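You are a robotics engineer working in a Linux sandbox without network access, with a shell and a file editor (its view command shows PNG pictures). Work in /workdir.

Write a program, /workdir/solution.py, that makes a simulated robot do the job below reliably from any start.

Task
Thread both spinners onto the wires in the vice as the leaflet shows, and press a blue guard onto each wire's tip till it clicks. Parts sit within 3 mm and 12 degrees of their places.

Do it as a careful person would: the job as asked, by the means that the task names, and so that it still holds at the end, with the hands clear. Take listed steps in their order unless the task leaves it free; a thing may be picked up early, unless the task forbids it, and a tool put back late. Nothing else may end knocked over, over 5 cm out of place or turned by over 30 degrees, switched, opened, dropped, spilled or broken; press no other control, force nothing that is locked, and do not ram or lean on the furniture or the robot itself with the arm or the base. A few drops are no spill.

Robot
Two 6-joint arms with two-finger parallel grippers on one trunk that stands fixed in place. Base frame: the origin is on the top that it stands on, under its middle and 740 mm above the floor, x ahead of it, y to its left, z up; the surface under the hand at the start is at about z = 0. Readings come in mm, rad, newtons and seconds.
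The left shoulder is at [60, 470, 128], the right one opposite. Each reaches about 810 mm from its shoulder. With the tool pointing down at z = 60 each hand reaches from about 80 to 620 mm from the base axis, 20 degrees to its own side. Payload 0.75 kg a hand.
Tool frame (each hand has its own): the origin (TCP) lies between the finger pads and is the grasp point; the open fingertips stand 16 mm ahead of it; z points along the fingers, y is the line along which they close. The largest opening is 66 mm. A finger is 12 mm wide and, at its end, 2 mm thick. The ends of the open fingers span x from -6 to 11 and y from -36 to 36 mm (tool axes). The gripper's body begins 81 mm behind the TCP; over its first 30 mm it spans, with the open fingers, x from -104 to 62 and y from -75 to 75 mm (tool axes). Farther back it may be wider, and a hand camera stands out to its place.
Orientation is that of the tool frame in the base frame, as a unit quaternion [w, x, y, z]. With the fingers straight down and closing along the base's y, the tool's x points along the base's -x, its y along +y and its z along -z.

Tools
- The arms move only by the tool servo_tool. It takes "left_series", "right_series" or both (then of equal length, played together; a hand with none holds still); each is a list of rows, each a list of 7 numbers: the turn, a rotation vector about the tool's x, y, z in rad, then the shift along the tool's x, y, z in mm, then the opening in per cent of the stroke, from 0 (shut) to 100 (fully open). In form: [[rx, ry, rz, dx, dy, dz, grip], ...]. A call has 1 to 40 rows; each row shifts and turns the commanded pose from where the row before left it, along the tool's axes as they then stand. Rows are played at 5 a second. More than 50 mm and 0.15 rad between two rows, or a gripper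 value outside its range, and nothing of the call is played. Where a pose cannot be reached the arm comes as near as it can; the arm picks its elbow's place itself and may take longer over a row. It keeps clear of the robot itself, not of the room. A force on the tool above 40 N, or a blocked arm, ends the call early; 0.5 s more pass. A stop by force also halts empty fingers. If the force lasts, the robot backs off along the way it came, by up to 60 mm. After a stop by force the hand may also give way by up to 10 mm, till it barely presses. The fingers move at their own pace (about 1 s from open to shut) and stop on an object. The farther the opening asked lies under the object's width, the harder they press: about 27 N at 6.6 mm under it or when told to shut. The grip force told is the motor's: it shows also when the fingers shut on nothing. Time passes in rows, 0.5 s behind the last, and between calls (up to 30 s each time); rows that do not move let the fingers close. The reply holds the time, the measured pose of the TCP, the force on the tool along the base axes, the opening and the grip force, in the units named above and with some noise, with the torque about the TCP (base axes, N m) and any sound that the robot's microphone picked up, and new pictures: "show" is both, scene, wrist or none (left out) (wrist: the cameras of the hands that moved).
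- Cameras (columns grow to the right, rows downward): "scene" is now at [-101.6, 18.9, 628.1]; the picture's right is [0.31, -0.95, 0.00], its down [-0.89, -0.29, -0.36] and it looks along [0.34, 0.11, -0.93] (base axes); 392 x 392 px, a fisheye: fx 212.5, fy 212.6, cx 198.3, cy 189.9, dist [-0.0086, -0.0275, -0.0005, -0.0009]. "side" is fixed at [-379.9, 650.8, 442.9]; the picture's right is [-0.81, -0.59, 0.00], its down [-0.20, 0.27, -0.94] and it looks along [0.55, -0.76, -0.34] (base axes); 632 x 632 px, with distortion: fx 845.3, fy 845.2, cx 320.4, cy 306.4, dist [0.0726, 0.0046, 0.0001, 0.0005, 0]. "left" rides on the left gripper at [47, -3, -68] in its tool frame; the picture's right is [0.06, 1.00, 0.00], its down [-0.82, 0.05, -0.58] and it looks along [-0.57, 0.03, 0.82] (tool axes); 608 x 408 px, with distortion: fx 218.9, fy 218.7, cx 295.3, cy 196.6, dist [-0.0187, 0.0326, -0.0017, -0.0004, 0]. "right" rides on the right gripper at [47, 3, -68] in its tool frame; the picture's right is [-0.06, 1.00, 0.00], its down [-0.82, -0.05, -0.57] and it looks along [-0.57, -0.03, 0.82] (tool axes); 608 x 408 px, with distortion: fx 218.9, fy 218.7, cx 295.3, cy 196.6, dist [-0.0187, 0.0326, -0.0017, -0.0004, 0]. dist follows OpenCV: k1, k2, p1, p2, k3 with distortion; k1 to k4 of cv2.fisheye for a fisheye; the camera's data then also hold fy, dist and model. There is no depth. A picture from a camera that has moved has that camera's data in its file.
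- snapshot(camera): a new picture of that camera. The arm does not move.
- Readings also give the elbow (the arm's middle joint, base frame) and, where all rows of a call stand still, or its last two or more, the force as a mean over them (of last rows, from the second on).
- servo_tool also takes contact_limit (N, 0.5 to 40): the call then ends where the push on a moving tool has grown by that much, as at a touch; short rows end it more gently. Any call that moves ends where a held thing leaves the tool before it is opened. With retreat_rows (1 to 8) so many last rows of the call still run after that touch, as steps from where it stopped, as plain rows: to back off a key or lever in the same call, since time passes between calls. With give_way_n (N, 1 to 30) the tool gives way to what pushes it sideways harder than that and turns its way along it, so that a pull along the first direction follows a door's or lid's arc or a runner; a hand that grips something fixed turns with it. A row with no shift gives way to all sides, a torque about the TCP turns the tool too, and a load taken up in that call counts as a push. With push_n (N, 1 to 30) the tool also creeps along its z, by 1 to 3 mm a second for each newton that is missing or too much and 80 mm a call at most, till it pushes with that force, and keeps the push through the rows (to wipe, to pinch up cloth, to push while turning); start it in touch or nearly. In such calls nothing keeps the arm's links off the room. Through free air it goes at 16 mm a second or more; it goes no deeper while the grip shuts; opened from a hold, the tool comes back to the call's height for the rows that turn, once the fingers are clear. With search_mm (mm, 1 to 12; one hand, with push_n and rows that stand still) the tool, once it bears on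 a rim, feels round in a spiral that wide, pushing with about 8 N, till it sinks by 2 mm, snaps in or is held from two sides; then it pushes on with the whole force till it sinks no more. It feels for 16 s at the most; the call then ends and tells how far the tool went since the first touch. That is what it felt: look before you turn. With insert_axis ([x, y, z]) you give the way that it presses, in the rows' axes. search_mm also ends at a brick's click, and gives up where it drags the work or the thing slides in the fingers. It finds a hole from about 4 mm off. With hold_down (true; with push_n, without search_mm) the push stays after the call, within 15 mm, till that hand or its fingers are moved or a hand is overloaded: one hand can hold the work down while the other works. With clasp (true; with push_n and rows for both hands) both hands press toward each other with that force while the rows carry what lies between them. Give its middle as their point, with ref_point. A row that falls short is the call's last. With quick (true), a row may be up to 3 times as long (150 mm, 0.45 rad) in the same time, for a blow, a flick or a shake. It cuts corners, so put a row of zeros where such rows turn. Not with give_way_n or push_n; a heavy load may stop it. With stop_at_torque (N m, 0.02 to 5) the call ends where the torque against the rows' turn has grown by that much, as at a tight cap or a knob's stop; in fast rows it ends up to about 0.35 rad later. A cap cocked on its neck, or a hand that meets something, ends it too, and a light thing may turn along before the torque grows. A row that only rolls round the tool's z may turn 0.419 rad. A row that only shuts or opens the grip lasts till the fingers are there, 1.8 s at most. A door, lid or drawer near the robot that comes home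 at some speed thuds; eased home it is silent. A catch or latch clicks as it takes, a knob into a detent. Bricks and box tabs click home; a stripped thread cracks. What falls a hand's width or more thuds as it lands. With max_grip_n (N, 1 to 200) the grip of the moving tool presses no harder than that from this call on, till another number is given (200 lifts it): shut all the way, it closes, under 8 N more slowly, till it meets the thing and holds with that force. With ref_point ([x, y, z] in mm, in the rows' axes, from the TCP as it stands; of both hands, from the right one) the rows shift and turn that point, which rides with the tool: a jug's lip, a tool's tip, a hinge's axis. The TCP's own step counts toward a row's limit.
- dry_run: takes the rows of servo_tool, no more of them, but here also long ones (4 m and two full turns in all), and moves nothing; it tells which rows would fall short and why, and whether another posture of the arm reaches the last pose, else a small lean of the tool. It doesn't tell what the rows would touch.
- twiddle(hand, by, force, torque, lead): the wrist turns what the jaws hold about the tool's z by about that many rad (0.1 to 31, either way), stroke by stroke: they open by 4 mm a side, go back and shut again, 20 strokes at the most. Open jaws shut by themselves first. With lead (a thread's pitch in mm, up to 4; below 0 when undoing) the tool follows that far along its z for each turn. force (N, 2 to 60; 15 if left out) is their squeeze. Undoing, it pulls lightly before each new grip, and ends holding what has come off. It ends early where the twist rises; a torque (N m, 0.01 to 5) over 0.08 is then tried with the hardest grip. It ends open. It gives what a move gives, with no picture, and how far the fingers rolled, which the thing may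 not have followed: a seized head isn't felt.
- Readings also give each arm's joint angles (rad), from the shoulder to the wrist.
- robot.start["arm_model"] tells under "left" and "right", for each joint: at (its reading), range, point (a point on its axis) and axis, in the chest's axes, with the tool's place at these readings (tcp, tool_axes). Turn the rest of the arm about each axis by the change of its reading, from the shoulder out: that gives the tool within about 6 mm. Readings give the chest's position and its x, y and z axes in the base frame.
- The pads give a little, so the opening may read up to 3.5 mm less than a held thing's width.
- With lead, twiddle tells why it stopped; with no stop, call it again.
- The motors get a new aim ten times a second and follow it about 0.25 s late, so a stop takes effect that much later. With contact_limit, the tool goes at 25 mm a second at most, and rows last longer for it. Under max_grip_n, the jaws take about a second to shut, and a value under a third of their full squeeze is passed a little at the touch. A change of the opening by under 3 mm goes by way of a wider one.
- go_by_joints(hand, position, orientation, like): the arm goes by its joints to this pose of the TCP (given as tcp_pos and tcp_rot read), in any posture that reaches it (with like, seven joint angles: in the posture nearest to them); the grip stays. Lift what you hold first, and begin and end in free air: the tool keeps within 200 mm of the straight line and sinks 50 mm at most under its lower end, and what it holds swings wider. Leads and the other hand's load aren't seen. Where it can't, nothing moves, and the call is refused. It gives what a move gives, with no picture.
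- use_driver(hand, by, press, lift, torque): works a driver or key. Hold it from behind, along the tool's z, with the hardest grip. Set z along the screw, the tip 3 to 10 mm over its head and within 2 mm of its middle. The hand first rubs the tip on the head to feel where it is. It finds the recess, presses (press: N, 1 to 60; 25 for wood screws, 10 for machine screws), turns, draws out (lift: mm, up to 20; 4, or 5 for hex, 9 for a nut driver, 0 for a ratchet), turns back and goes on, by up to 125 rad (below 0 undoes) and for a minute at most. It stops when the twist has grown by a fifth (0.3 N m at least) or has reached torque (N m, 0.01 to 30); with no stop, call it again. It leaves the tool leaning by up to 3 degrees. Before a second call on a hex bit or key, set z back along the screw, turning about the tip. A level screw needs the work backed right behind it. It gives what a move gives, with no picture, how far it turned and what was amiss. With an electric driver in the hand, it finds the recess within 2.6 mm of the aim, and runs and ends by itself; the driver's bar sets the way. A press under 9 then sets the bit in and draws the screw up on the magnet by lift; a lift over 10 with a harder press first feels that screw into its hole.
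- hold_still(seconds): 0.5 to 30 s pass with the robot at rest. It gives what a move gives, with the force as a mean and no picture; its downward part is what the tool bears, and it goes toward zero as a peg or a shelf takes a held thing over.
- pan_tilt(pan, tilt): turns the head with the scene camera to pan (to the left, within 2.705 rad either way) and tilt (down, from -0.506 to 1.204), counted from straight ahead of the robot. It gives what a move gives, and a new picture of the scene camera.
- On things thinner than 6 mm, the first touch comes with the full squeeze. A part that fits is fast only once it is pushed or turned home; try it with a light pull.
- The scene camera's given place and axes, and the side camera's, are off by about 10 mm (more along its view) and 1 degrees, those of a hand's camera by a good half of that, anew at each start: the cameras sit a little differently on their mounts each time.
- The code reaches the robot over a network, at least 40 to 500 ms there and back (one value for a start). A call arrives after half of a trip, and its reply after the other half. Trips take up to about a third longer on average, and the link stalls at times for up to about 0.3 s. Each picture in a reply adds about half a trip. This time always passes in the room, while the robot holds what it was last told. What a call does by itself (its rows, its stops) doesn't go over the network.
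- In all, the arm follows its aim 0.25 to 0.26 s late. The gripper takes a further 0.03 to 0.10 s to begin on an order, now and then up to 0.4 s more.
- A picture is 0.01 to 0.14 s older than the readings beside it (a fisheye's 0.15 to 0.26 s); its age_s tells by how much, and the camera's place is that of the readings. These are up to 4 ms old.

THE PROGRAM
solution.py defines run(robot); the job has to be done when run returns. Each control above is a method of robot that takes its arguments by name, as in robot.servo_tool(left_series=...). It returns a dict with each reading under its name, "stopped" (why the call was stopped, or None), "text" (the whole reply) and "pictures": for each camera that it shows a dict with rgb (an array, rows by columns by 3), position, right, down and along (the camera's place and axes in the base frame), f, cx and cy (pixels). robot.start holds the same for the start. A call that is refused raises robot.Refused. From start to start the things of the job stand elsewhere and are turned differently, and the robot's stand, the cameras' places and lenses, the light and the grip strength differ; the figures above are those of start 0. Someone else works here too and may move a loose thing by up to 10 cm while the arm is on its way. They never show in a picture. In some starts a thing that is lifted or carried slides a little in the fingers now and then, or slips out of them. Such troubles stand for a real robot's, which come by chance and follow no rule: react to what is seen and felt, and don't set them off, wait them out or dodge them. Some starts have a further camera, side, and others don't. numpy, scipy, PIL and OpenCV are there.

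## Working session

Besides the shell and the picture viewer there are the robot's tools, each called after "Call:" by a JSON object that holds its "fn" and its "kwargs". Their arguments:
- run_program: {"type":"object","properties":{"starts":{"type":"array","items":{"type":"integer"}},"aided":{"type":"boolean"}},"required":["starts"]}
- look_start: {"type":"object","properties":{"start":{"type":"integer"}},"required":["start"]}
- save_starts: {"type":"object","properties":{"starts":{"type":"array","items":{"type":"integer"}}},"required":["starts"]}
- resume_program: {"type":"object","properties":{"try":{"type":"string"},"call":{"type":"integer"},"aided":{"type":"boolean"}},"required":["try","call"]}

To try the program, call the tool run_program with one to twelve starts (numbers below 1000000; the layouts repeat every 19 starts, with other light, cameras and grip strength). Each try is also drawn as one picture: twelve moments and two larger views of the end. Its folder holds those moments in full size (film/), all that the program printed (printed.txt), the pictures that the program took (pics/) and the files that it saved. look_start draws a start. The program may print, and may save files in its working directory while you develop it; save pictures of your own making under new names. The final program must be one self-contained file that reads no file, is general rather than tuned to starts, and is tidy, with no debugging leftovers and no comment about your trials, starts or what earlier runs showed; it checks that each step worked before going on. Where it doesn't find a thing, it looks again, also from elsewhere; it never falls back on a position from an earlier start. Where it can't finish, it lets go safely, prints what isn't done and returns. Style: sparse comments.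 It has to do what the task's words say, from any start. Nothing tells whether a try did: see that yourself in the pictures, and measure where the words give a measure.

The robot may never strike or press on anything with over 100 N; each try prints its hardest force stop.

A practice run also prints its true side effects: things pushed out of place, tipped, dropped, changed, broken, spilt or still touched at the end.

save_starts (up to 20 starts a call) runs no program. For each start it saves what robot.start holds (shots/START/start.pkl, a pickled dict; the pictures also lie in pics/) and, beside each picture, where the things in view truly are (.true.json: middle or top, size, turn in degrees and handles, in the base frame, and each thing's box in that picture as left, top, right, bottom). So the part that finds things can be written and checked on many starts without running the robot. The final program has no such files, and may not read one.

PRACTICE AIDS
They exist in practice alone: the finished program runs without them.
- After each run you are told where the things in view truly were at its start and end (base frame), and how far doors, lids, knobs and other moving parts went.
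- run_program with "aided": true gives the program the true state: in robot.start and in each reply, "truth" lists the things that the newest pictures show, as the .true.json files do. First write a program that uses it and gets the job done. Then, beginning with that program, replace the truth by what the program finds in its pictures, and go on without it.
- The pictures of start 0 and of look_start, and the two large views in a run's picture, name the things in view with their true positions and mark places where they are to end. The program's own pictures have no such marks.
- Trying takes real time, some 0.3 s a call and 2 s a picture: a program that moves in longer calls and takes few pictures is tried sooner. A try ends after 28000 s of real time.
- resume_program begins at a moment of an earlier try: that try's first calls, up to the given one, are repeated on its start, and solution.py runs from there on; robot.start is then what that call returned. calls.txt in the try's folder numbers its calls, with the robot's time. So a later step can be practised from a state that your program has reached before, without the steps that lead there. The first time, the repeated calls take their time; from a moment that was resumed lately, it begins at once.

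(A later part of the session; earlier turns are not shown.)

View /workdir/runs/033_start416/film.png

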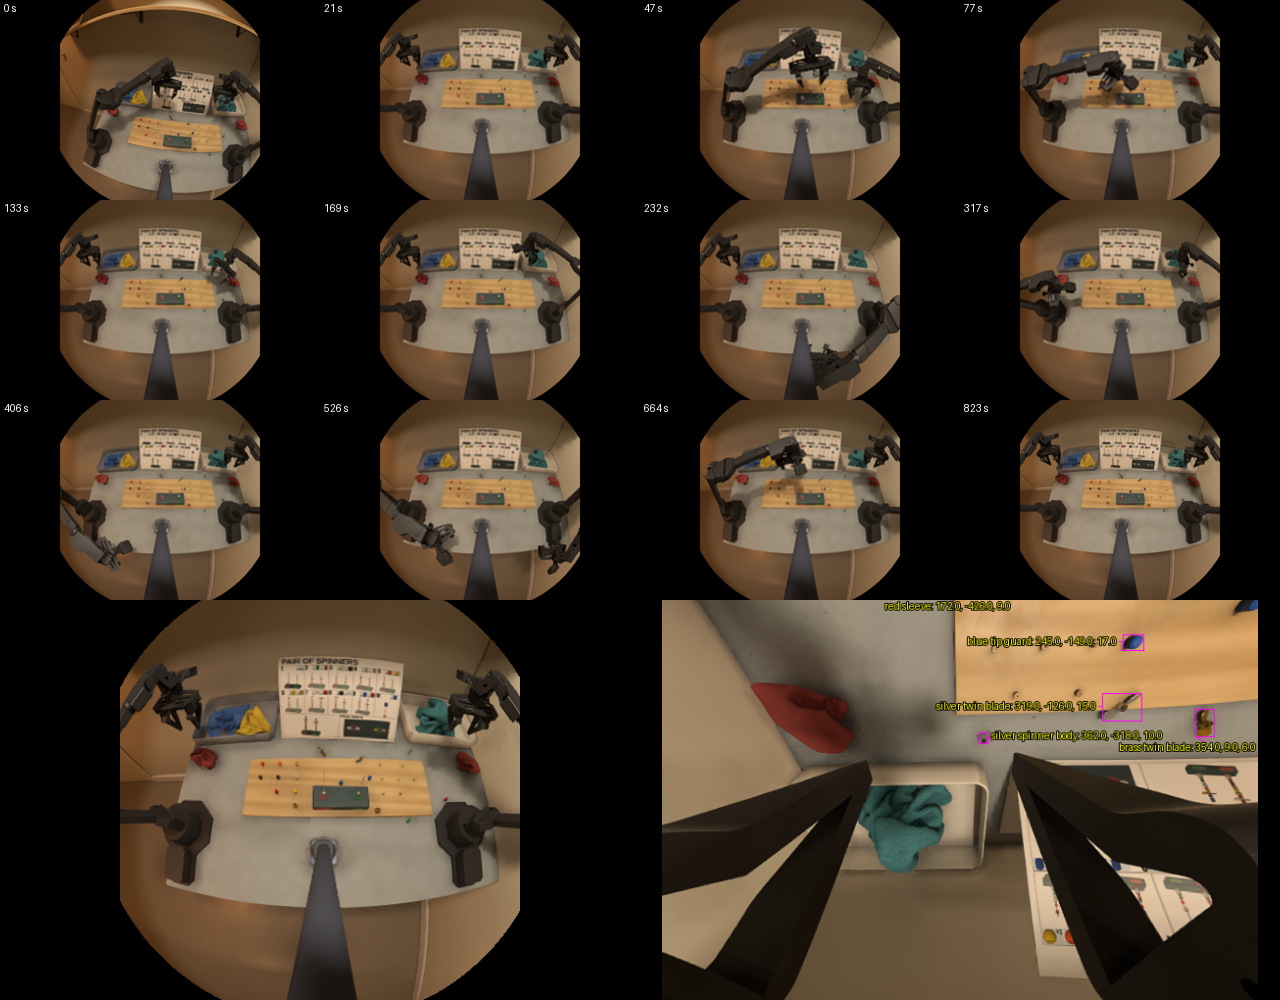

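```bash
cd /workdir; cat src/a_geom.py src/c_arm.py src/f_room.py src/i_find.py src/j_plan.py
```

```text
"""Thread two fishing spinners on the wires of the vice and cap them with the blue guards."""
import re
from contextlib import contextmanager, suppress

import cv2
import numpy as np
from scipy.ndimage import median_filter
from scipy.spatial.transform import Rotation

EX, EY, EZ = np.eye(3)
DEG = np.pi / 180


class Trouble(Exception):
    """A step that didn't work and has to be planned anew."""


def rot(v):
    return cv2.Rodrigues(np.asarray(v, float))[0]


def rotvec(R):
    return Rotation.from_matrix(R).as_rotvec()


def unit(v):
    v = np.asarray(v, float)
    return v / (np.linalg.norm(v, axis=-1, keepdims=True) + 1e-12)


def across(vector, up=EZ):
    return np.linalg.norm(vector - (vector @ up) * up)


def frame(R=np.eye(3), p=(0, 0, 0)):
    T = np.eye(4)
    T[:3, :3], T[:3, 3] = R, p
    return T


def inverse(T):
    return frame(T[:3, :3].T, -T[:3, :3].T @ T[:3, 3])


def carry(T, points):
    return np.asarray(points, float) @ T[:3, :3].T + T[:3, 3]


def nudge(T, d):
    """T shifted by d[:3] and turned about its own origin by d[3:], both in the outer axes."""
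    return frame(rot(d[3:6]) @ T[:3, :3], T[:3, 3] + d[:3])


def gap(A, B):
    return np.r_[A[:3, 3] - B[:3, 3], rotvec(A[:3, :3] @ B[:3, :3].T)]


def turned(R, spread):
    """Covariance of a pose whose spreads are given along the axes R."""
    both = np.kron(np.eye(2), R)
    return both @ np.diag(np.square(spread)) @ both.T


def heading_of(T):
    return np.arctan2(T[1, 0], T[0, 0])


def tool_axes(heading, lean):
    """Tool pointing down with its camera toward `heading`; a positive lean lifts the camera's side."""
    return rot(EZ * heading) @ rot(-EY * lean) @ np.diag([1.0, -1.0, -1.0])


UPPER, FOREARM, HAND = np.array([59.55, 0, 300]), 300, 200
LOW = np.array([-2.6, -0.9, 0.4, -2.9, 0.25, -2.97])
HIGH = np.array([2.6, 1.17, 2.9, 2.9, 2.13, 2.97])
FRICTION = np.array([4.5, 12, 11, 4.5, 4.5, 6]) / 1000
LEVERS = np.array([2, 2, 2, 1, 1, 0.5])
OPEN, FINGERTIP, PINCH = 66.0, 15.2, np.array([3.2, 0, 11.5])


def spin(axis, angle):
    c, s = np.cos(angle), np.sin(angle)
    i, j = (axis + 1) % 3, (axis + 2) % 3
    R = np.zeros(np.shape(angle) + (3, 3))
    R[..., axis, axis], R[..., i, i], R[..., j, j], R[..., j, i], R[..., i, j] = 1, c, c, s, -s
    return R


def links(q):
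    """Axes of the six links and the places of elbow, wrist and TCP from the shoulder, for one posture or many."""
    axes = [spin(2, q[..., 0])]
    for j, axis in enumerate((1, 1, 2, 1, 2), 1):
        axes.append(axes[-1] @ spin(axis, q[..., j]))
    elbow = axes[1] @ UPPER
    wrist = elbow + FOREARM * axes[2][..., 2]
    return axes, elbow, wrist, wrist + HAND * axes[5][..., 2]


def forward(q):
    axes, _, _, tcp = links(q)
    return frame(axes[5], tcp)


def jacobian(q):
    axes, elbow, wrist, tcp = links(q)
    turn = np.array([R[:, axis] for R, axis in zip(axes, (2, 1, 1, 2, 1, 2))])
    lever = tcp - np.array([0 * tcp, 0 * tcp, elbow, wrist, wrist, wrist])
    return np.vstack([np.cross(turn, lever).T, turn.T])


def backward(T):
    """The elbow-up posture for a pose of the TCP from the shoulder; None if it is out of reach."""
    w = T[:3, 3] - HAND * T[:3, 2]
    reach, upper, crank = np.linalg.norm(w), np.linalg.norm(UPPER), np.arctan2(UPPER[0], UPPER[2])
    if not 100 < reach < upper + FOREARM - 1:
        return None
    pan = np.arctan2(w[1], w[0])
    lift = np.arctan2(np.hypot(*w[:2]), w[2]) - np.arccos((upper ** 2 + reach ** 2 - FOREARM ** 2) / (2 * upper * reach))
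    bend = np.pi - np.arccos((upper ** 2 + FOREARM ** 2 - reach ** 2) / (2 * upper * FOREARM))
    R = (spin(2, pan) @ spin(1, lift + bend)).T @ T[:3, :3]
    return np.array([pan, lift - crank, bend + crank, np.arctan2(R[1, 2], R[0, 2]),
                     np.arccos(np.clip(R[2, 2], -1, 1)), np.arctan2(R[2, 1], -R[2, 0])])


def hand_balls(opening):
    """Spheres (x, y, z, radius) that cover the gripper, in its tool frame."""
    balls = [[0, 0, -92, 22], [-8, 0, -118, 38], [-50, 0, -118, 22], [-85, 0, -113, 32], [52, 0, -80, 17],
             [30, 0, -110, 25], [0, 0, -160, 40], [0, 0, -200, 42]]
    for side in (-1, 1):
        balls += [[0, side * y, -90, 21] for y in (30, 62)]
        balls += [[x, side * (opening / 2 + y), z, r] for x, y, z, r in (
            (0, 1.3, 13.2, 2), (3.3, 1.3, 13.2, 2), (6.6, 1.3, 13.2, 2), (-0.5, 3, 7, 4), (6.5, 3, 7, 4),
            (-2.5, 5, -1, 5.5), (7, 5, -1, 5.5), (-5, 8, -12, 8), (7, 8, -12, 8), (0, 14, -30, 19),
            (0, 22, -50, 27), (0, 22, -72, 24))]
    return np.array(balls, float)


def stride(postures, pace=1.0):
    """Postures along straight lines in joint space, no farther apart than a row may go."""
    out = [postures[0]]
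    for a, b in zip(postures, postures[1:]):
        axes, _, _, tcp = links(np.linspace(a, b, 9))
        turn = np.linalg.norm(np.diff(axes[5], axis=0), axis=(1, 2)).max() / np.sqrt(2)
        need = 8 * max(np.linalg.norm(np.diff(tcp, axis=0), axis=1).max() / 44, turn / 0.135)
        out += list(np.linspace(a, b, int(max(need, np.abs(b - a).max() / 0.16) / pace) + 2)[1:])
    return np.array(out)


def finger(side, opening):
    """Corners of a finger's tapering end, and of the block at its root."""
    tip = np.array([[8.3, 0, 0], [-1.6, 0, 0], [-1.6, 1.7, 0], [8.3, 1.7, 0]]) + FINGERTIP * EZ
    taper = np.array([[0.2, 0.1, -1], [-0.36, 0.1, -1], [-0.36, 0.44, -1], [0.2, 0.44, -1]])
    root = [(x, y, z) for x in (-26, 20) for y, z in ((4, -33), (36, -38), (4, -62), (50, -62))]
    return [(np.array(p) + [0, opening / 2, 0]) * [1, side, 1] for p in (np.vstack([tip, tip + 62 * taper]), root)]


def fit_mount(view, mount):
    """The camera's pose on the gripper, from the outline of the open fingers."""
    sides = []
    for side in (-1, 1):
        c = finger(side, OPEN)[0]
        for a, b in ((c[3] + (c[7] - c[3]) * 0.5, c[3]), (c[0], c[1]), (c[1], c[1] + (c[5] - c[1]) * 0.5)):
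            points, tangents = line(a + unit(b - a), b - unit(b - a), 0.8)
            sides.append((points, -side * tangents))
    view.T = mount
    for reach in (40, 30, 16, 8, 4, 3):
        edges = Edges(view, *map(np.vstack, zip(*sides)), dark_to_light, reach)
        step, _, fit = settle([edges], [-edges.motion(view.eye)], gap(mount, view.T),
                              np.diag(np.array([4, 4, 4, 0.004, 0.004, 0.004]) ** -2.0), narrowing(reach))
        view.T = nudge(view.T, step)
    return view.T, fit.mean()


def to_rods(points, a, b, radius):
    """Distance from each point to the nearest of some capsules."""
    d = b - a
    length = (d * d).sum(-1) + 1e-9
    along = points @ d.T - (a * d).sum(-1)
    t = np.clip(along / length, 0, 1)
    square = (points * points).sum(-1)[..., None] - 2 * points @ a.T + (a * a).sum(-1) - t * (2 * along - t * length)
    return (np.sqrt(np.maximum(square, 0)) - radius).min(-1)


def to_box(points, low, high):
    return np.linalg.norm(points - np.clip(points, low, high), axis=-1)


def floor_at(point):
    if np.all((point[:2] > VICE[0]) & (point[:2] < VICE[1])):
        return VICE_TOP + 1
    return BOARD_TOP if np.all(np.abs(point[:2]) < BOARD) else 0


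def askew(T):
    """How far a blade is turned from lying along the vice."""
    return heading_of(T) % np.pi - np.pi / 2


class Wire:
    def __init__(self, name):
        self.name, self.tip, self.stack = name, WIRES[name], []

    def seat(self, part):
        """The height of the part's middle when it is in its place."""
        below = self.stack[:self.stack.index(part)] if part in self.stack else self.stack
        return self.tip[2] if part.kind == 'guard' else COLLET_TOP + sum(2 * p.shape.half for p in below) + part.shape.half

    def at(self, z, R=np.eye(3)):
        return frame(R, [*self.tip[:2], z])

    def rods(self):
        return [(self.at(60)[:3, 3], self.tip - EZ, 1.2)]


# Zones of the bench beyond the board that the arms stay out of.
TRAYS = ([185, -620, 0], [500, -262, 100]), ([185, 232, 0], [500, 620, 85])
RAGS = ([50, -620, 0], [175, -465, 40]), ([55, 445, 0], [175, 620, 40])


class Room:
    """What the arms must keep clear of, in the kit's frame."""

    def __init__(self, base, parts):
        self.base, self.parts, self.wires = base, parts, [Wire(name) for name in WIRES]
        self.leaflet, self.sounds = np.array([160.0, 0.0]), []

    def clicked(self):
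        """A guard snaps as it takes and pops as it is pulled off."""
        return self.sounds[-1:] == ['snap']

    def bench(self):
        """Two corners of the area where parts may lie."""
        return np.array([[self.base[0, 3] - 170, -450], [225, 450]])

    def rods(self, skip, fixed):
        rods = [([u, v, 9], [u, v, 13], 4.5) for u, v in PEGS] + [([u, v, 9], [u, v, 25], 1) for u, v in PEGS]
        rods += [([u, v, 38], [u, v, 56], 10.5) for u, v, _ in WIRES.values()]
        mast = ((0, 0, 0), (0, 0, 28), 54), ((0, 0, 40), (0, 0, 84), 35), ((0, 0, 90), (-125, 0, 600), 20)
        columns = [((x, y, 38), (60, y, 42), r) for y in (-470, 470) for x, r in ((60, 126), (-80, 65))]
        rods += [(carry(self.base, a), carry(self.base, b), r) for a, b, r in (*mast, *columns)]
        things = self.wires + [part for part in self.parts if part.T is not None and not fixed]
        rods += [rod for thing in things if thing not in skip for rod in thing.rods()]
        return [np.array(column, float) for column in zip(*rods)]

    def distance(self, points, skip=(), fixed=False):
        u, v, z = np.moveaxis(points, -1, 0)
        ahead = self.leaflet[0] + self.leaflet[1] * v - u
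        leaflet = np.max([0.89 * ahead + 0.45 * z, z - 270, v - 220, -245 - v], 0)
        walls = z, v + 600, 480 - u, 640 - z
        kit = ([*-BOARD, -9], [*BOARD, BOARD_TOP]), ([*VICE[0], 0], [*VICE[1], VICE_TOP + 1])
        return np.min([leaflet, *walls, *(to_box(points, *box) for box in kit + TRAYS + RAGS),
                       to_rods(points, *self.rods(skip, fixed))], 0)


def best_views(views, point, count):
    rated = sorted(((sight(view, point[None])[0], i) for i, view in enumerate(views)), reverse=True)
    return [views[i] for quality, i in rated[:count] if quality > 0.25 * rated[0][0] > 0]


def from_above(views, points, measure):
    """Mean over the views of something measured on their pictures of a level grid."""
    total, weight, coarse = 0, 0.15, points[::3, ::3]
    for view in views:
        shown = cv2.resize(sight(view, coarse.reshape(-1, 3)).reshape(coarse.shape[:2]), points.shape[1::-1])
        if shown.any():
            total, weight = total + shown * measure(np.log(sample(view.rgb, view.project(points)) + 12)), weight + shown
    return np.float32(total / weight + np.zeros(points.shape[:2]))


def find_leaflet(views):
    """The foot of the leaflet as u = a + b v."""
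    u, v = np.mgrid[140:245:1.0, -200:170:2.0]
    rise = from_above(views, np.dstack([u, v, 0 * u + 2]), lambda c: np.clip(np.gradient(c[..., 0], axis=0), -0.06, 0.06))
    lines = np.mgrid[155:230:1.0, -0.07:0.071:0.005].reshape(2, -1).T
    rows = lines @ [np.ones(u.shape[1]), v[0]] - 140
    score = sample(rise, np.dstack(np.broadcast_arrays(np.arange(u.shape[1]), rows))).mean(1)
    return lines[np.argmax(score)] if score.max() > 0.012 else None


def oddness(colour):
    coarse = np.clip((colour - 2.4) * 78, 0, 255).astype(np.uint8)
    return np.sqrt(np.minimum(np.linalg.norm(np.float32(coarse) - cv2.medianBlur(coarse, 19), axis=-1) / 78, 0.6))


def spots(views, room, on_vice):
    """Places where something small lies, each with how plain it is and the best middle and heading for a blade."""
    cell, corner = 1.5, room.bench()[0] - 10
    u, v = np.mgrid[corner[0]:230:cell, corner[1]:460:cell]
    points = np.dstack([u, v, 0 * u + (VICE_TOP + 7 if on_vice else 11)])
    odd = cv2.GaussianBlur(from_above(views, points, oddness) ** 2, (0, 0), 2)
    odd -= np.maximum(*(median_filter(odd, size) for size in ((1, 71), (71, 1))))
    for place in [*PEGS, *(p.T[:2, 3] for p in room.parts if p.T is not None)]:
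        odd *= ramp(np.hypot(u - place[0], v - place[1]), 4, 9)
    peaks = (odd == cv2.dilate(odd, np.ones((9, 9)))) & (odd > 0.1)
    peaks &= (u < room.leaflet[0] + room.leaflet[1] * v - 7) | (abs(v + 12) > 245)
    peaks &= on_vice == (to_box(points[..., :2], *VICE) == 0)
    peaks[peaks] = room.distance(points[peaks] + 12 * EZ, fixed=True) > 4
    bars = np.mgrid[-15:16:3, -15:16:3, 0:np.pi:np.pi / 12].reshape(3, -1).T
    along = np.linspace(-22, 22, 12)[:, None] * np.c_[np.cos(bars[:, 2]), np.sin(bars[:, 2])][:, None]
    for place, plain in sorted(zip(points[peaks], odd[peaks]), key=lambda peak: -peak[1])[:40]:
        cover = sample(odd, ((place[:2] + bars[:, None, :2] + along - corner) / cell)[..., ::-1])
        yield place, plain, bars[np.argmax(np.sqrt(np.maximum(cover, 0)).mean(1))] + [*place[:2], 0]


def award(claims, room, wanted):
    """Give each wanted part the best pose claimed for its name where no other part lies."""
    for _, name, T, views in sorted(claims, key=lambda claim: -claim[0]):
        part = next((p for p in wanted if p.name == name and p.T is None), None)
        rods = [rod for p in room.parts if p.T is not None for rod in p.rods()]
        if part and not (rods and to_rods(T[None, :3, 3], *map(np.array, zip(*rods)))[0] < 4):
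            part.T, part.views, part.last_seen, part.inspected = T, views, T[:3, 3], False


def find_beads(views, room, wanted):
    beads, claims = [part for part in wanted if part.kind == 'bead' and part.T is None], []
    for u, v in PEGS:
        place = frame(p=[u, v, BEAD_Z])
        near = best_views(views, place[:3, 3], 4)
        for part in {part.name: part for part in beads}.values():
            if near and part.takes(part.tint(near, place)):
                share = part.fit(near, place, [1, 1, 0.3, 0.01, 0.01, 0.01], (4, 3))[1]
                claims += [(share, part.name, place, near)] * int(share > 0.28)
    award(claims, room, beads)
    for part in beads:
        part.on_peg = part.T is not None


def find_parts(views, room, wanted):
    find_beads(views, room, wanted)
    kinds, claims = {part.name: part for part in wanted if part.T is None}.values(), []
    for place, plain, bar in [*spots(views, room, False), *spots(views, room, True)]:
        near = best_views(views, place, 4)
        colour = Part('white bead').tint(near, frame(p=place))
        for part in kinds:
            shape = part.shape
            middle, headings = (bar, bar[2:]) if shape.wings else (place, np.arange(4) * np.pi / 4)
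            starts = [shape.resting(R, middle) for R in shape.attitudes(headings)]
            if near and (part.takes(colour) or part.takes(part.tint(near, starts[0]))):
                T, share = part.rest(near, starts, (7, 4, 3))
                if share > 0.33 and share + plain > 0.56 and part.matches(near, T):
                    doubt = 0.25 * ramp(sum(sight(view, place[None])[0] for view in near), 1.5, 0.3)
                    doubt += 0.12 * sum(np.linalg.norm(T[:3, 3] - wrong) < 12 for wrong in part.not_at)
                    claims.append((share + min(plain, 0.25) + 0.2 * shape.wings - doubt, part.name, T, near))
    award(claims, room, wanted)


class Grasp:
    """A way to take a resting part. `axes` are the tool's in the part's frame, `held` the same once the fingers
    have squared it, with the part right way up for the wire."""

    def __init__(self, part, axes, held, gape, aside):
        self.choice, T, shape = (axes, held, gape, aside), part.T, part.shape
        R = T[:3, :3] @ axes
        self.width = np.ptp(shape.vertices @ held[:, 1] if abs(held[0, 1]) > 0.5 else shape.pieces[0] @ held[:, 1])
        self.opening = min(self.width + gape, OPEN)
        self.up = unit(EZ - R[2, 1] * R[:, 1])
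        self.tool = frame(R, T[:3, 3] - R @ (PINCH + aside * EX))
        tips = carry(self.tool, [(x, y * (self.opening + 3) / 2, FINGERTIP) for x in (-1.6, 8.3) for y in (-1, 0, 1)])
        self.short = max(0, *(floor_at(tip) + 1.5 - tip[2] for tip in tips))
        self.tool[:3, 3] += self.short * self.up
        self.grip = frame(held.T, carry(inverse(self.tool), T[:3, 3]) * [1, 0, 1])
        self.hover = (carry(T, shape.pieces[0]) @ self.up).max() - (tips @ self.up).min() - self.short + 3
        self.threads = abs(held[2, 1]) < 0.1
        slant, lean = np.arctan2(R[2, 0], -R[2, 2]), np.arctan2(held[2, 0], -held[2, 2])
        squaring = np.arccos(min(abs(axes[:, 1] @ held[:, 1]), 1)) * shape.wings
        oblique = abs(R[:2, 1] @ T[:2, 2] * np.cross(R[:, 1], T[:3, 2])[2]) * (part.kind not in ('bead', 'blade'))
        self.failures = sum(ramp(np.trace(R.T @ failed), 2, 3) for failed in part.failed_grasps)
        self.cost = ((slant - 0.2) ** 2 + 0.5 * (lean - 0.35) ** 2 * self.threads + 0.1 * self.short + 2 * abs(R[2, 1])
                     + 3 * squaring + 20 * oblique + 3 * (self.width > 30) + 0.3 * (14 - gape) + abs(aside) + self.failures)

    def at(self, height):
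        return frame(p=height * self.up) @ self.tool


def grasps(part, asides):
    shape, R = part.shape, part.T[:3, :3]
    level = np.arctan2(R[2, 1], R[2, 0]) if not shape.wings and abs(R[2, 2]) < 0.99 else 0
    choices = []
    for heading in level + np.arange(0, 360, 90 if shape.wings else 15) * DEG:
        for lean in np.arange(-144, 145, 8) * DEG:
            held = tool_axes(heading, lean)
            by_hub = shape.wings and abs(held[1, 1]) > 0.5
            for held in [held, rot(EX * np.pi / 2) @ held][:1 + by_hub]:
                for flip in (0, np.pi)[:2 - shape.polar]:
                    for roll in (0, -0.2, 0.2, -0.4, 0.4)[:5 if by_hub else 1]:
                        axes = rot((EX if shape.wings else rot(EZ * level)[:, 1]) * (flip + roll)) @ held
                        if R[2] @ axes[:, 2] < -0.72 and abs(R[2] @ axes[:, 1]) < (0.45 if shape.wings else 0.14):
                            choices.append((axes, held))
    if not shape.wings and abs(R[2, 2]) < 0.99:
        for heading in np.arctan2(R[1, 2], R[0, 2]) + np.arange(0, 360, 15) * DEG:
            choices += [(R.T @ tool_axes(heading, lean),) * 2 for lean in np.arange(-40, 41, 10) * DEG]
    found = [Grasp(part, axes, held, gape, aside) for axes, held in choices for gape in (14, 8) for aside in asides]
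    return sorted((grasp for grasp in found if grasp.short < 4.5 and grasp.failures < 1.9), key=lambda grasp: grasp.cost)


def strain(postures):
    """A cost for coming near the joints' limits."""
    return (ramp(np.minimum(postures - LOW, HIGH - postures), 0.3, 0) ** 2).sum(-1).max()


def pick_cost(hand, part, grasp):
    postures = []
    for height in (0, 5, grasp.hover, grasp.hover + 18, grasp.hover + 40):
        postures.append(hand.posture(grasp.at(height)))
        if postures[-1] is None:
            return np.inf
    bare = hand.clearance(postures, grasp.opening, [part], alone=True, pad=-3)
    if bare[0] < 0.3 or bare[1:].min() < 2:
        return np.inf
    free = hand.clearance(postures, grasp.opening, [part], alone=True)
    tight = 2 * ramp(free[1], 6, 2) + 2 * ramp(free[2:].min(), 14, 2) ** 2 + 0.6 * max(-free.min(), 0)
    return grasp.cost + strain(np.array(postures)) + tight


def way_down(hand, part, grip, width, wire, R, margin):
    """Bringing a held part down a wire with its axes at R: (cost, R, height of its middle when it is let go) or None."""
    shape, grip, postures = part.shape, squared(grip, part.shape.half), []
    seat = wire.seat(part) + {'guard': -2, 'blade': 1}.get(part.kind, 4)
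    heights = np.r_[wire.tip[2] + shape.half + np.array([35, 4]), np.linspace(wire.tip[2] - shape.half - 6, seat, 12)]
    if part.kind == 'guard' or seat > heights[2]:
        heights = np.r_[heights[:2], seat]
    bulk = hand_balls(width)
    bulk = bulk[bulk[:, 1] == 0]
    for z in heights:
        tool = wire.at(z, R) @ inverse(grip)
        q = hand.posture(tool)
        if q is None or (to_rods(carry(tool, bulk[:, :3]), *map(np.array, zip(*wire.rods()))) - bulk[:, 3]).min() < margin + 2:
            break
        postures.append(q)
    if len(postures) < 3:
        return None
    free = hand.clearance(postures, width + 10, [wire, part, *wire.stack], alone=True)
    count = int(np.argmin(np.r_[free, 0] > margin))
    if count < (len(heights) if shape.wings else 3):
        return None
    low = heights[count - 1]
    return strain(np.array(postures[:count])) + ramp(free[:count].min(), 25, 6) ** 2 + ((low - seat) / 60) ** 2, R, low


def thread_ways(hand, part, grip, width, wire):
    """All ways down the wire with this grip, the cheapest first."""
    crooked = abs(grip[1, 2]) > (0.55 if part.kind == 'bead' else 0.2)
    camera_too_low = np.arctan2(grip[0, 2], -grip[2, 2]) < -0.75
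    if crooked or camera_too_low:
        return []
    yaws = np.arange(90, 450, 180 if part.shape.wings else 15) * DEG
    return sorted(filter(None, (way_down(hand, part, grip, width, wire, rot(EZ * yaw), 6) for yaw in yaws)),
                  key=lambda way: way[0])


def choose(hands, part, wire):
    """The cheapest hand and grasp that take the part from where it lies onto the wire (with no wire: anywhere)."""
    best, onward = (np.inf, None, None), {}
    for grasp in grasps(part, (0,) if wire else (0, -3, 3)):
        for hand in hands:
            key = hand, tuple(np.round(grasp.choice[1][2], 2)), grasp.width > 30
            if grasp.cost + onward.get(key, 0) >= best[0] or wire and not grasp.threads:
                continue
            cost = pick_cost(hand, part, grasp)
            if wire and cost < best[0] and key not in onward:
                ways = thread_ways(hand, part, grasp.grip, grasp.width, wire)
                onward[key] = ways[0][0] if ways else np.inf
            if cost + onward.get(key, 0) < best[0]:
                best = cost + onward.get(key, 0), hand, grasp
    return best[1:]


def choose_turn(hands, part, goal):
    """The cheapest hand and grasp that suit a blade on its wire both as it lies and at the goal."""
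    best, start = (np.inf, None, None), part.T
    for grasp in grasps(part, (0,)):
        for hand in hands:
            cost = pick_cost(hand, part, grasp) if 2 * grasp.cost < best[0] else np.inf
            if cost < best[0]:
                part.T = goal
                after = Grasp(part, *grasp.choice)
                cost, part.T = cost + pick_cost(hand, part, after), start
                if cost < best[0] and np.abs(hand.posture(after.tool) - hand.posture(grasp.tool)).max() < 2.5:
                    best = cost, hand, grasp
    return best[1:]
```

```bash
cd /workdir; cat src/k_job.py src/l_run.py src/h_survey.py
```

```text
class Job:
    def __init__(self, robot):
        self.robot, self.rng = robot, np.random.default_rng(0)
        self.steps = [[Part(name) for name in step] for step in LEAFLET]
        self.parts = [part for step in self.steps for part in step]
        self.room, self.hands = None, []

    def prepare(self):
        """Find the kit, calibrate both hands on it and take stock of the parts."""
        for pan, tilt in ((0, 1.15), (-0.3, 1.0), (0.3, 1.0), (0, 0.85)):
            base = find_kit(self.robot.pan_tilt(pan=pan, tilt=tilt)['pictures']['scene'])
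            if base is not None:
                break
        else:
            raise Trouble('the board with the vice is not in sight')
        self.room = Room(base, self.parts)
        self.hands = [Hand(self.robot, name, self.room) for name in ('right', 'left')]
        self.hands[0].other, self.hands[1].other = self.hands[::-1]
        for hand in self.hands:
            for _ in range(5):
                with self.retrying():
                    for each in self.hands:
                        each.park()
                    calibrate(hand, self.rng)
                    break
            else:
                raise Trouble('the %s camera cannot be calibrated' % hand.name)
        bases = [nudge(hand.root, hand.errors[:6]) @ frame(p=-hand.shoulder) for hand in self.hands]
        self.room.base = nudge(bases[0], gap(bases[1], bases[0]) / 2)
        views = []
        for _ in range(3):
            views += self.look_over(np.array([20, 0, 0]), [200, 385], 18)
            leaflet = find_leaflet(views)
            if leaflet is not None:
                self.room.leaflet = leaflet - [2, 0]
            self.identify(views, anew=True)
            if all(part.T is not None for part in self.parts):
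                break

    def look_over(self, middle, extent, most):
        low, high = np.clip(middle[:2] + np.outer([-1, 1], extent), *self.room.bench())
        places = low + (high - low) * np.mgrid[0:1:17j, 0:1:33j].reshape(2, -1).T
        return survey(self.hands, np.array([[*p, floor_at(p) + 8] for p in places]), self.rng, most)

    def identify(self, views, anew):
        """Find the missing parts, or all loose ones anew, since one may have been taken for another."""
        for part in self.parts:
            if anew and not any(part in wire.stack for wire in self.room.wires):
                part.T, part.on_peg = None, False
        find_parts(views, self.room, [part for part in self.parts if part.T is None])
        note('found', [(p.name, None if p.T is None else p.T[:3, 3].round()) for p in self.parts if p.T is None or p.views and p.views[0] in views])

    def search(self, part, attempt):
        """Look for a part where it was last, and farther afield with each attempt."""
        extent, most = ((120, 6), (260, 16), (1000, 34))[min(attempt, 2)]
        self.identify(self.look_over(part.last_seen, [extent, extent], most), anew=attempt > 1)
        if part.T is None:
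            raise Trouble('the %s is not to be seen' % part.name)

    def close_ups(self, point, slope, distance, count, views=()):
        """Pictures of a point from different sides, taken one at a time by whichever hand is nearer."""
        eyes = [view.eye for view in views]
        for _ in range(count):
            for hand in sorted(self.hands, key=lambda hand: np.linalg.norm(hand.pose()[:3, 3] - point)):
                q = hand.vantage(point, slope, distance, eyes)
                if q is not None:
                    hand.opening = OPEN
                    view = hand.travel(q, show=True)
                    eyes.append(view.eye)
                    yield view
                    break

    def inspect(self, part, views):
        """Make sure how a loose part rests, from close pictures."""
        before = part.T
        plain = views and upright(before) and part.kind not in ('bead', 'blade') and part.colour != 'silver'
        views = [*views, *self.close_ups(before[:3, 3], 0.6, 150, 0 if plain else 3 - len(views), views)]
        part.T, share = part.examine(views)
        part.views, part.inspected = views + part.views, True
        note('inspect', part.name, share, gap(part.T, before))
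        if share < 0.25:
            part.lose('is no longer where it was')
        return plain and upright(part.T) and before[2, 2] * part.T[2, 2] > 0

    def plan(self, part, wire):
        """A hand and a grasp that suit the wire, or else at least serve to move the part."""
        hand, grasp = choose(self.hands, part, wire)
        if hand is None and not part.inspected:
            self.inspect(part, [])
            hand, grasp = choose(self.hands, part, wire)
        if hand is None:
            hand, grasp = choose(self.hands, part, None)
        if hand is None:
            part.failed_grasps = []
            part.lose('cannot be taken as it lies')
        note('PICK', part.name, hand.name, 'lean', np.degrees(np.arctan2(grasp.choice[1][2, 0], -grasp.choice[1][2, 2])), 'cost', grasp.cost, grasp.opening, grasp.short, grasp.threads)
        return hand, grasp

    def hover(self, hand, grasp):
        hand.other.park()
        hand.opening = grasp.opening
        return hand.travel(hand.reachable(grasp.at(grasp.hover + 40)), show=True)

    def take(self, hand, part, grasp, view):
        """Come down round a resting part and shut the fingers on it; gives its pose in the tool frame."""
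        seen = part.recheck(view, 2)
        for _ in range(4):
            part.T = seen
            grasp = Grasp(part, *grasp.choice)
            hand.approach(view.slack @ grasp.at(grasp.hover), grasp.up, min(1.2, (grasp.opening - grasp.width) / 9))
            view = hand.snap()
            seen = part.recheck(view, 1.5)
            miss = (seen - part.T + grasp.tool - view.tool)[:3, 3]
            if across(miss, grasp.up) < 1.8:
                break
        else:
            raise Trouble('the fingers did not come over the %s' % part.name)
        hand.glide((miss @ grasp.up) * grasp.up, wait=1)
        note('down', miss, gap(inverse(view.slack) @ hand.pose(), grasp.tool))
        hand.grip(0)
        note('shut', hand.width, grasp.width, gap(inverse(view.slack) @ hand.pose(), grasp.tool))
        if not -4 < hand.width - grasp.width < 1.5:
            hand.grip(grasp.opening)
            part.lose('was not caught by the fingers')
        return frame(grasp.grip[:3, :3], carry(inverse(hand.pose()) @ view.slack, seen[:3, 3]) * [1, 0, 1])

    def pick(self, part, wire):
        """Lift the part in the way that suits the wire; gives the hand that holds it."""
        hand, grasp = self.plan(part, wire)
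        try:
            view = self.hover(hand, grasp)
            if not (part.on_peg or part.inspected):
                before = part.T
                part.recheck(view, 2)
                if self.inspect(part, [view]):
                    part.T = before
                else:
                    hand, grasp = self.plan(part, wire)
                    view = self.hover(hand, grasp)
            part.grip = part.taken = self.take(hand, part, grasp, view)
        except Trouble:
            part.failed_grasps.append(grasp.tool[:3, :3])
            raise
        part.lay = (grasp.tool @ part.grip)[:3, :3]
        part.T, part.on_peg, part.inspected, part.failed_grasps, hand.load = None, False, False, [], part
        hand.glide(grasp.up * 14, 3)
        hand.glide(grasp.up * (grasp.hover + 16), 10)
        return hand

    def sink(self, hand, part, distance, step):
        reply = hand.glide(-distance * EZ, step, show=True)
        note('  force', reply[hand.name + '_wrist_force'])
        return part.in_hand(hand.look(reply['pictures'][hand.name]))

    def align(self, hand, part, wire, R):
        """Bring the held part's hole over the tip; gives its height above it, and how low the grip as seen lets it go."""
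        half, tip = part.shape.half, wire.tip[2]
        view = hand.travel(hand.reachable(wire.at(tip + half + 35, R) @ inverse(squared(part.grip, half))), show=True)
        part.in_hand(view)
        for attempt in range(7):
            way = way_down(hand, part, part.grip, hand.width, wire, R, 2)
            if way is None:
                raise Trouble('the %s has shifted in the fingers' % part.name)
            hand.approach(view.slack @ wire.at(tip + half + 5.5, R) @ inverse(squared(part.grip, half)), EZ, 0.6)
            view = hand.snap()
            miss = carry(part.in_hand(view), -half * EZ) - wire.tip
            note('over tip', miss)
            if across(miss) < 0.8 + 0.15 * attempt:
                return miss[2], way[2]
        raise Trouble('the %s did not come over the tip' % part.name)

    def enter(self, hand, part, wire, height):
        """Lower the aligned part a little way onto the wire; gives its pose."""
        for depth in (height + 6, 4):
            T = self.sink(hand, part, max(depth, 2), 2)
            miss = carry(T, -part.shape.half * EZ) - wire.tip
            note('entered', miss)
            if across(miss) > 2.5:
                break
            if miss[2] < -2.5:
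                return T
        raise Trouble('the %s missed the wire' % part.name)

    def lower(self, hand, part, wire, T, low):
        if T[2, 3] - low > 2.5:
            T = self.sink(hand, part, T[2, 3] - low, 5)
            note('low', T[:3, 3] - wire.at(low)[:3, 3], low)
        if across(T[:3, 3] - wire.tip) > 3.5:
            raise Trouble('the %s is beside the wire' % part.name)
        if T[2, 3] > wire.tip[2]:
            raise Trouble('the %s sticks at the tip' % part.name)

    def press(self, hand, part):
        for _ in range(20):
            if self.room.clicked():
                return
            reply = hand.glide(-2.5 * EZ, 1.3)
            note('PRESS', hand.pose(hand.goal)[:3, 3] - hand.pose()[:3, 3], carry(hand.pose(), part.grip[:3, 3]), reply[hand.name + '_wrist_force'], hand.width)
            if reply[hand.name + '_wrist_force'][2] > 26 and not self.room.clicked():
                break
        raise Trouble('the %s did not click' % part.name)

    def let_go(self, hand, part, wire, push=0.0):
        hand.grip(min(hand.width + 14, OPEN), push)
        hand.load, part.T, part.grip, part.last_seen = None, None, None, wire.tip
        hand.rise(wire.tip[2] + 45)

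    def thread(self, hand, part, wire, R, low):
        self.room.sounds.clear()
        height, lowest = self.align(hand, part, wire, R)
        T = self.enter(hand, part, wire, height)
        if part.kind == 'guard':
            self.press(hand, part)
        else:
            self.lower(hand, part, wire, T, max(low, lowest))
        self.let_go(hand, part, wire, 0.4 * (part.kind == 'guard'))

    def on_wire(self, part, wire, least=0.4):
        """The part's pose if close pictures show it in its place on the wire, else None."""
        seat = wire.seat(part)
        for view in self.close_ups(wire.at(seat)[:3, 3], 0.7, 165, 3):
            yaws = np.arange(0, 180, 18) * DEG if part.shape.wings else [0]
            T, share, _ = max((part.fit([view], wire.at(seat, rot(EZ * yaw)), [0.7, 0.7, 1.5, 0.05, 0.05, 0.2], (6, 4, 3))
                               for yaw in yaws), key=lambda found: found[1])
            note('on wire', part.name, share, T[:3, 3] - wire.at(seat)[:3, 3], np.degrees(heading_of(T)), part.takes(part.tint([view], T)))
            if share > least and np.linalg.norm(T[:3, 3] - wire.at(seat)[:3, 3]) < 3.5:
                return wire.at(seat, rot(EZ * heading_of(T)))
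        return None

    def twist(self, part, wire):
        for turn in -askew(part.T) * np.array([1, 0.5, 0.25]):
            hand, grasp = choose_turn(self.hands, part, part.T @ frame(rot(EZ * turn)))
            if hand:
                break
        else:
            raise Trouble('the %s cannot be reached on its wire' % part.name)
        view = self.hover(hand, grasp)
        self.take(hand, part, grasp, view)
        axis, held = view.slack @ wire.at(0), hand.pose()
        postures = [hand.reachable(axis @ frame(rot(EZ * t)) @ inverse(axis) @ held) for t in np.linspace(0, turn, 9)]
        hand.play([q + sag(q) for q in postures], wait=1)
        self.let_go(hand, part, wire)

    def straighten(self, part, wire):
        """Turn a blade on its wire till it is seen to lie along the vice; tells whether it does."""
        for _ in range(6):
            with self.retrying():
                part.T = self.on_wire(part, wire, 0.3)
                if part.T is None:
                    raise Trouble('the %s does not show on its wire' % part.name)
                if abs(askew(part.T)) < 7 * DEG:
                    return True
                self.twist(part, wire)
        return False

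    def set_down(self, hand, part):
        """Lay the held part on a free patch, upright if the grip allows it."""
        options = []
        for u, v in np.mgrid[-140:150:18, -280:281:20].reshape(2, -1).T:
            patch = np.array([[u + a, v + b, 0.0] for a in (-35, 0, 35) for b in (-35, 0, 35)])
            if len({floor_at(p) for p in patch}) == 1 and floor_at(patch[4]) < VICE_TOP:
                room = self.room.distance(patch + (floor_at(patch[4]) + 12) * EZ).min()
                options.append((np.hypot(u - 55, v) / 200 + ramp(room, 12, 0) * 3 + self.rng.uniform(0, 0.3), patch[4]))
        lays = [(np.eye(3), 1.5)] * int(part.grip[2, 2] < -0.6)
        if part.shape.polar and part.lay[2, 2] < -0.8:
            lays += [(part.lay @ rot(part.grip[1, :3] * turn), 3) for turn in (1.3, -1.3)]
        hanging = tool_axes(0, 0.2) @ part.grip[:3, :3]
        for R, gap_below in lays + [(R, height) for height in (1.5, 4, 8, 14) for R in (part.lay, hanging)]:
            for _, place in sorted(options, key=lambda option: option[0])[:25]:
                for yaw in self.rng.permutation(12) * np.pi / 6:
                    T = part.shape.resting(rot(EZ * yaw) @ R, place)
                    tools = [frame(p=(gap_below + height) * EZ) @ T @ inverse(part.grip) for height in (0, 12, 30, 48)]
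                    postures = [hand.posture(tool) for tool in tools]
                    if all(q is not None for q in postures) and np.all(
                            hand.clearance(postures, min(hand.width + 12, OPEN), alone=True) > [-1, 8, 10, 12]):
                        note('SET DOWN', part.name, T[:3, 3], T[2, 2])
                        view = hand.travel(postures[3], show=True)
                        hand.approach(view.slack @ tools[1], EZ, 2)
                        hand.glide((carry(view.slack, tools[0][:3, 3]) - hand.pose()[:3, 3]) * EZ - EZ, 3, wait=1)
                        hand.grip(min(hand.width + 12, OPEN))
                        hand.load, part.grip, part.T, part.views, part.last_seen = None, None, T, [], T[:3, 3]
                        return hand.rise(70)
        raise Trouble('there is no free place for the %s' % part.name)

    def recover(self):
        """After a trouble: note what has left the fingers, and lift the hands clear."""
        for hand in self.hands:
            with suppress(Trouble):
                place = hand.pose()[:3, 3]
                if hand.opening == 0:
                    hand.play([], wait=3)
                if hand.load and hand.width < 3:
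                    hand.load.grip, hand.load.last_seen, hand.load = None, place, None
                if hand.opening == 0 and not hand.load:
                    hand.grip(min(hand.width + 24, OPEN))
                hand.rise(245 if min(across(place - wire.tip) for wire in self.room.wires) < 40 and place[2] > 60 else 75)

    @contextmanager
    def retrying(self):
        try:
            yield
        except (Trouble, self.robot.Refused) as trouble:
            print('Trying again:', trouble)
            note('TROUBLE', trouble)
            self.recover()

    def fit_on(self, part, wire):
        misses, searches = 0, 0
        for _ in range(30):
            with self.retrying():
                hand = next((hand for hand in self.hands if hand.load is part), None)
                if hand is None and part.T is None and across(part.last_seen - wire.tip) < 30:
                    part.T = self.on_wire(part, wire, 0.28 if searches > 1 else 0.4)
                    part.inspected = part.T is not None
                    if part.inspected and (part.kind != 'guard' or self.room.clicked()):
                        return wire.stack.append(part)
                if hand is None and part.T is None:
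                    if searches == 7:
                        break
                    searches += 1
                    self.search(part, searches - 1)
                if hand is None:
                    hand, misses, searches = self.pick(part, wire), 0, 0
                if misses:
                    part.in_hand(hand.snap(), knocked=True)
                ways = thread_ways(hand, part, part.grip, hand.width, wire)
                if ways and misses < (2 if part.kind == 'bead' else 3):
                    misses += 1
                    self.thread(hand, part, wire, *ways[0 if misses < 3 else len(ways) // 2][1:])
                else:
                    self.set_down(hand, part)
        raise Trouble('the %s could not be put on the %s wire' % (part.name, wire.name))

    def work(self):
        self.prepare()
        for step in self.steps:
            for part, wire in zip(step, self.room.wires):
                self.fit_on(part, wire)
                if part.shape.wings and abs(askew(part.T)) > 7 * DEG:
                    self.straighten(part, wire)
        blades = [(part, wire) for wire in self.room.wires for part in wire.stack if part.shape.wings]
        crooked = [part.name for part, wire in blades if not self.straighten(part, wire)]
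        if crooked:
            raise Trouble('the %s is not seen to lie along the vice' % ' and the '.join(crooked))

    def withdraw(self):
        """Put down whatever is still held and take the hands away."""
        for hand in self.hands:
            for _ in range(3):
                with self.retrying():
                    if hand.load:
                        self.set_down(hand, hand.load)
                    hand.park()

    def missing(self):
        done = [part for wire in (self.room.wires if self.room else []) for part in wire.stack]
        return ['%s on the %s wire' % (part.name, name)
                for step in self.steps for part, name in zip(step, WIRES) if part not in done]


def run(robot):
    job = Job(robot)
    try:
        job.work()
        print('Both spinners are threaded and their guards have clicked home.')
    except (Trouble, robot.Refused) as trouble:
        print('Stopped: %s. Not done: %s.' % (trouble, ', '.join(job.missing()) or 'setting the blades straight'))
    finally:
        job.withdraw()


def overview(hand, heading, rng):
    """The posture with about that heading, well clear of everything, whose picture holds most of the kit's edges."""
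    probe, options = hand.probe(), [(0, hand.rest)]
    boxes = (-BOARD, BOARD, BOARD_TOP), (*VICE, VICE_TOP)
    rim = np.vstack([line(a, b, 15)[0] for box in boxes for a, b, _ in top_sides(probe, *box)])
    for u, v, turn, lean in rng.uniform([-140, 0, -0.2, -0.1], [60, 260, 0.2, 0.4], (150, 4)):
        q = hand.posture(frame(tool_axes(heading + turn, lean), [u, v * np.sign(hand.shoulder[1]), 260]))
        if q is not None and hand.clearance(q)[0] > 35:
            probe.T = hand.pose(q) @ hand.mount
            near = ramp(np.linalg.norm(rim - probe.eye, axis=1), 650, 400)
            options.append((probe.shows(probe.project(rim), 20) @ near, q))
    return max(options, key=lambda option: option[0])[1]


def calibrate(hand, rng):
    """Look at the kit from three postures, to learn the camera's mount and the arm's errors."""
    hand.errors, hand.doubt, shots = np.zeros(18), DOUBT, []
    for turn in np.sign(hand.shoulder[1]) * np.array([-50, -10, 30]) * DEG:
        hand.travel(overview(hand, np.pi + turn, rng), margin=35)
        shots.append((hand.play([], show=True)['pictures'][hand.name], hand.q))
    bright = dict(shots[0][0], rgb=np.max([picture['rgb'] for picture, _ in shots], 0))
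    hand.mount, fit = fit_mount(View(bright, hand.given_mount), hand.given_mount)
    views = [hand.look(*shot) for shot in shots]
    note('calibrated', hand.name, fit, [int(v.matched) for v in views])
    if fit < 0.5 or np.median([view.matched for view in views]) < 120:
        raise Trouble('the %s camera does not make out the kit' % hand.name)


def sight(view, points):
    """How well a view shows things at these points, from 0 to 1."""
    ray = view.eye - points
    distance = np.linalg.norm(ray, axis=-1)
    over_vice = np.zeros(len(points), bool)
    for z in (20, VICE_TOP + 3):
        passing = points + ray * (np.maximum(z - points[:, 2], 0) / ray[:, 2])[:, None]
        over_vice |= np.all((passing[:, :2] > VICE[0] - 5) & (passing[:, :2] < VICE[1] + 5), 1) & (points[:, 2] < VICE_TOP)
    seen = np.all([view.shows(view.project(points + d), 8) for d in 12 * np.array([EX, -EX, EY, -EY])], 0)
    return seen * ~over_vice * ramp(distance, 380, 230) * ramp(ray[:, 2] / distance, 0.5, 0.8)


def plan_survey(hands, points, rng, most):
    """Postures whose pictures together show the points several times over."""
    options = []
    for hand in hands:
        probe = hand.probe()
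        for _ in range(250):
            place = points[rng.integers(len(points))] * [1, 1, 0] + rng.normal(0, [70, 70, 0]) + rng.uniform(110, 230) * EZ
            toward = hand.root[:3, 3] - place
            heading = np.arctan2(toward[1], toward[0]) + rng.uniform(-1.6, 1.6)
            q = hand.posture(frame(tool_axes(heading, rng.uniform(0, 0.45)), place))
            if q is not None and q[2] > 0.6 and hand.clearance(q, alone=True)[0] > 25:
                probe.T = hand.pose(q) @ hand.mount
                options.append((hand, q, sight(probe, points)))
    chosen, covered = [], np.zeros(len(points))
    while options and len(chosen) < most:
        gains = [(shown * 0.4 ** covered).mean() for _, _, shown in options]
        if max(gains) < 0.012:
            break
        hand, q, shown = options.pop(int(np.argmax(gains)))
        chosen.append((hand, q))
        covered += shown
    return chosen


def survey(hands, points, rng, most):
    chosen, views = plan_survey(hands, points, rng, most), []
    for hand in hands:
        todo, hand.opening = [q for h, q in chosen if h is hand], OPEN
        while todo:
            q = todo.pop(int(np.argmin([np.abs(q - hand.q) @ LEVERS for q in todo])))
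            with suppress(Trouble):
                views.append(hand.travel(q, show=True))
    return views
```

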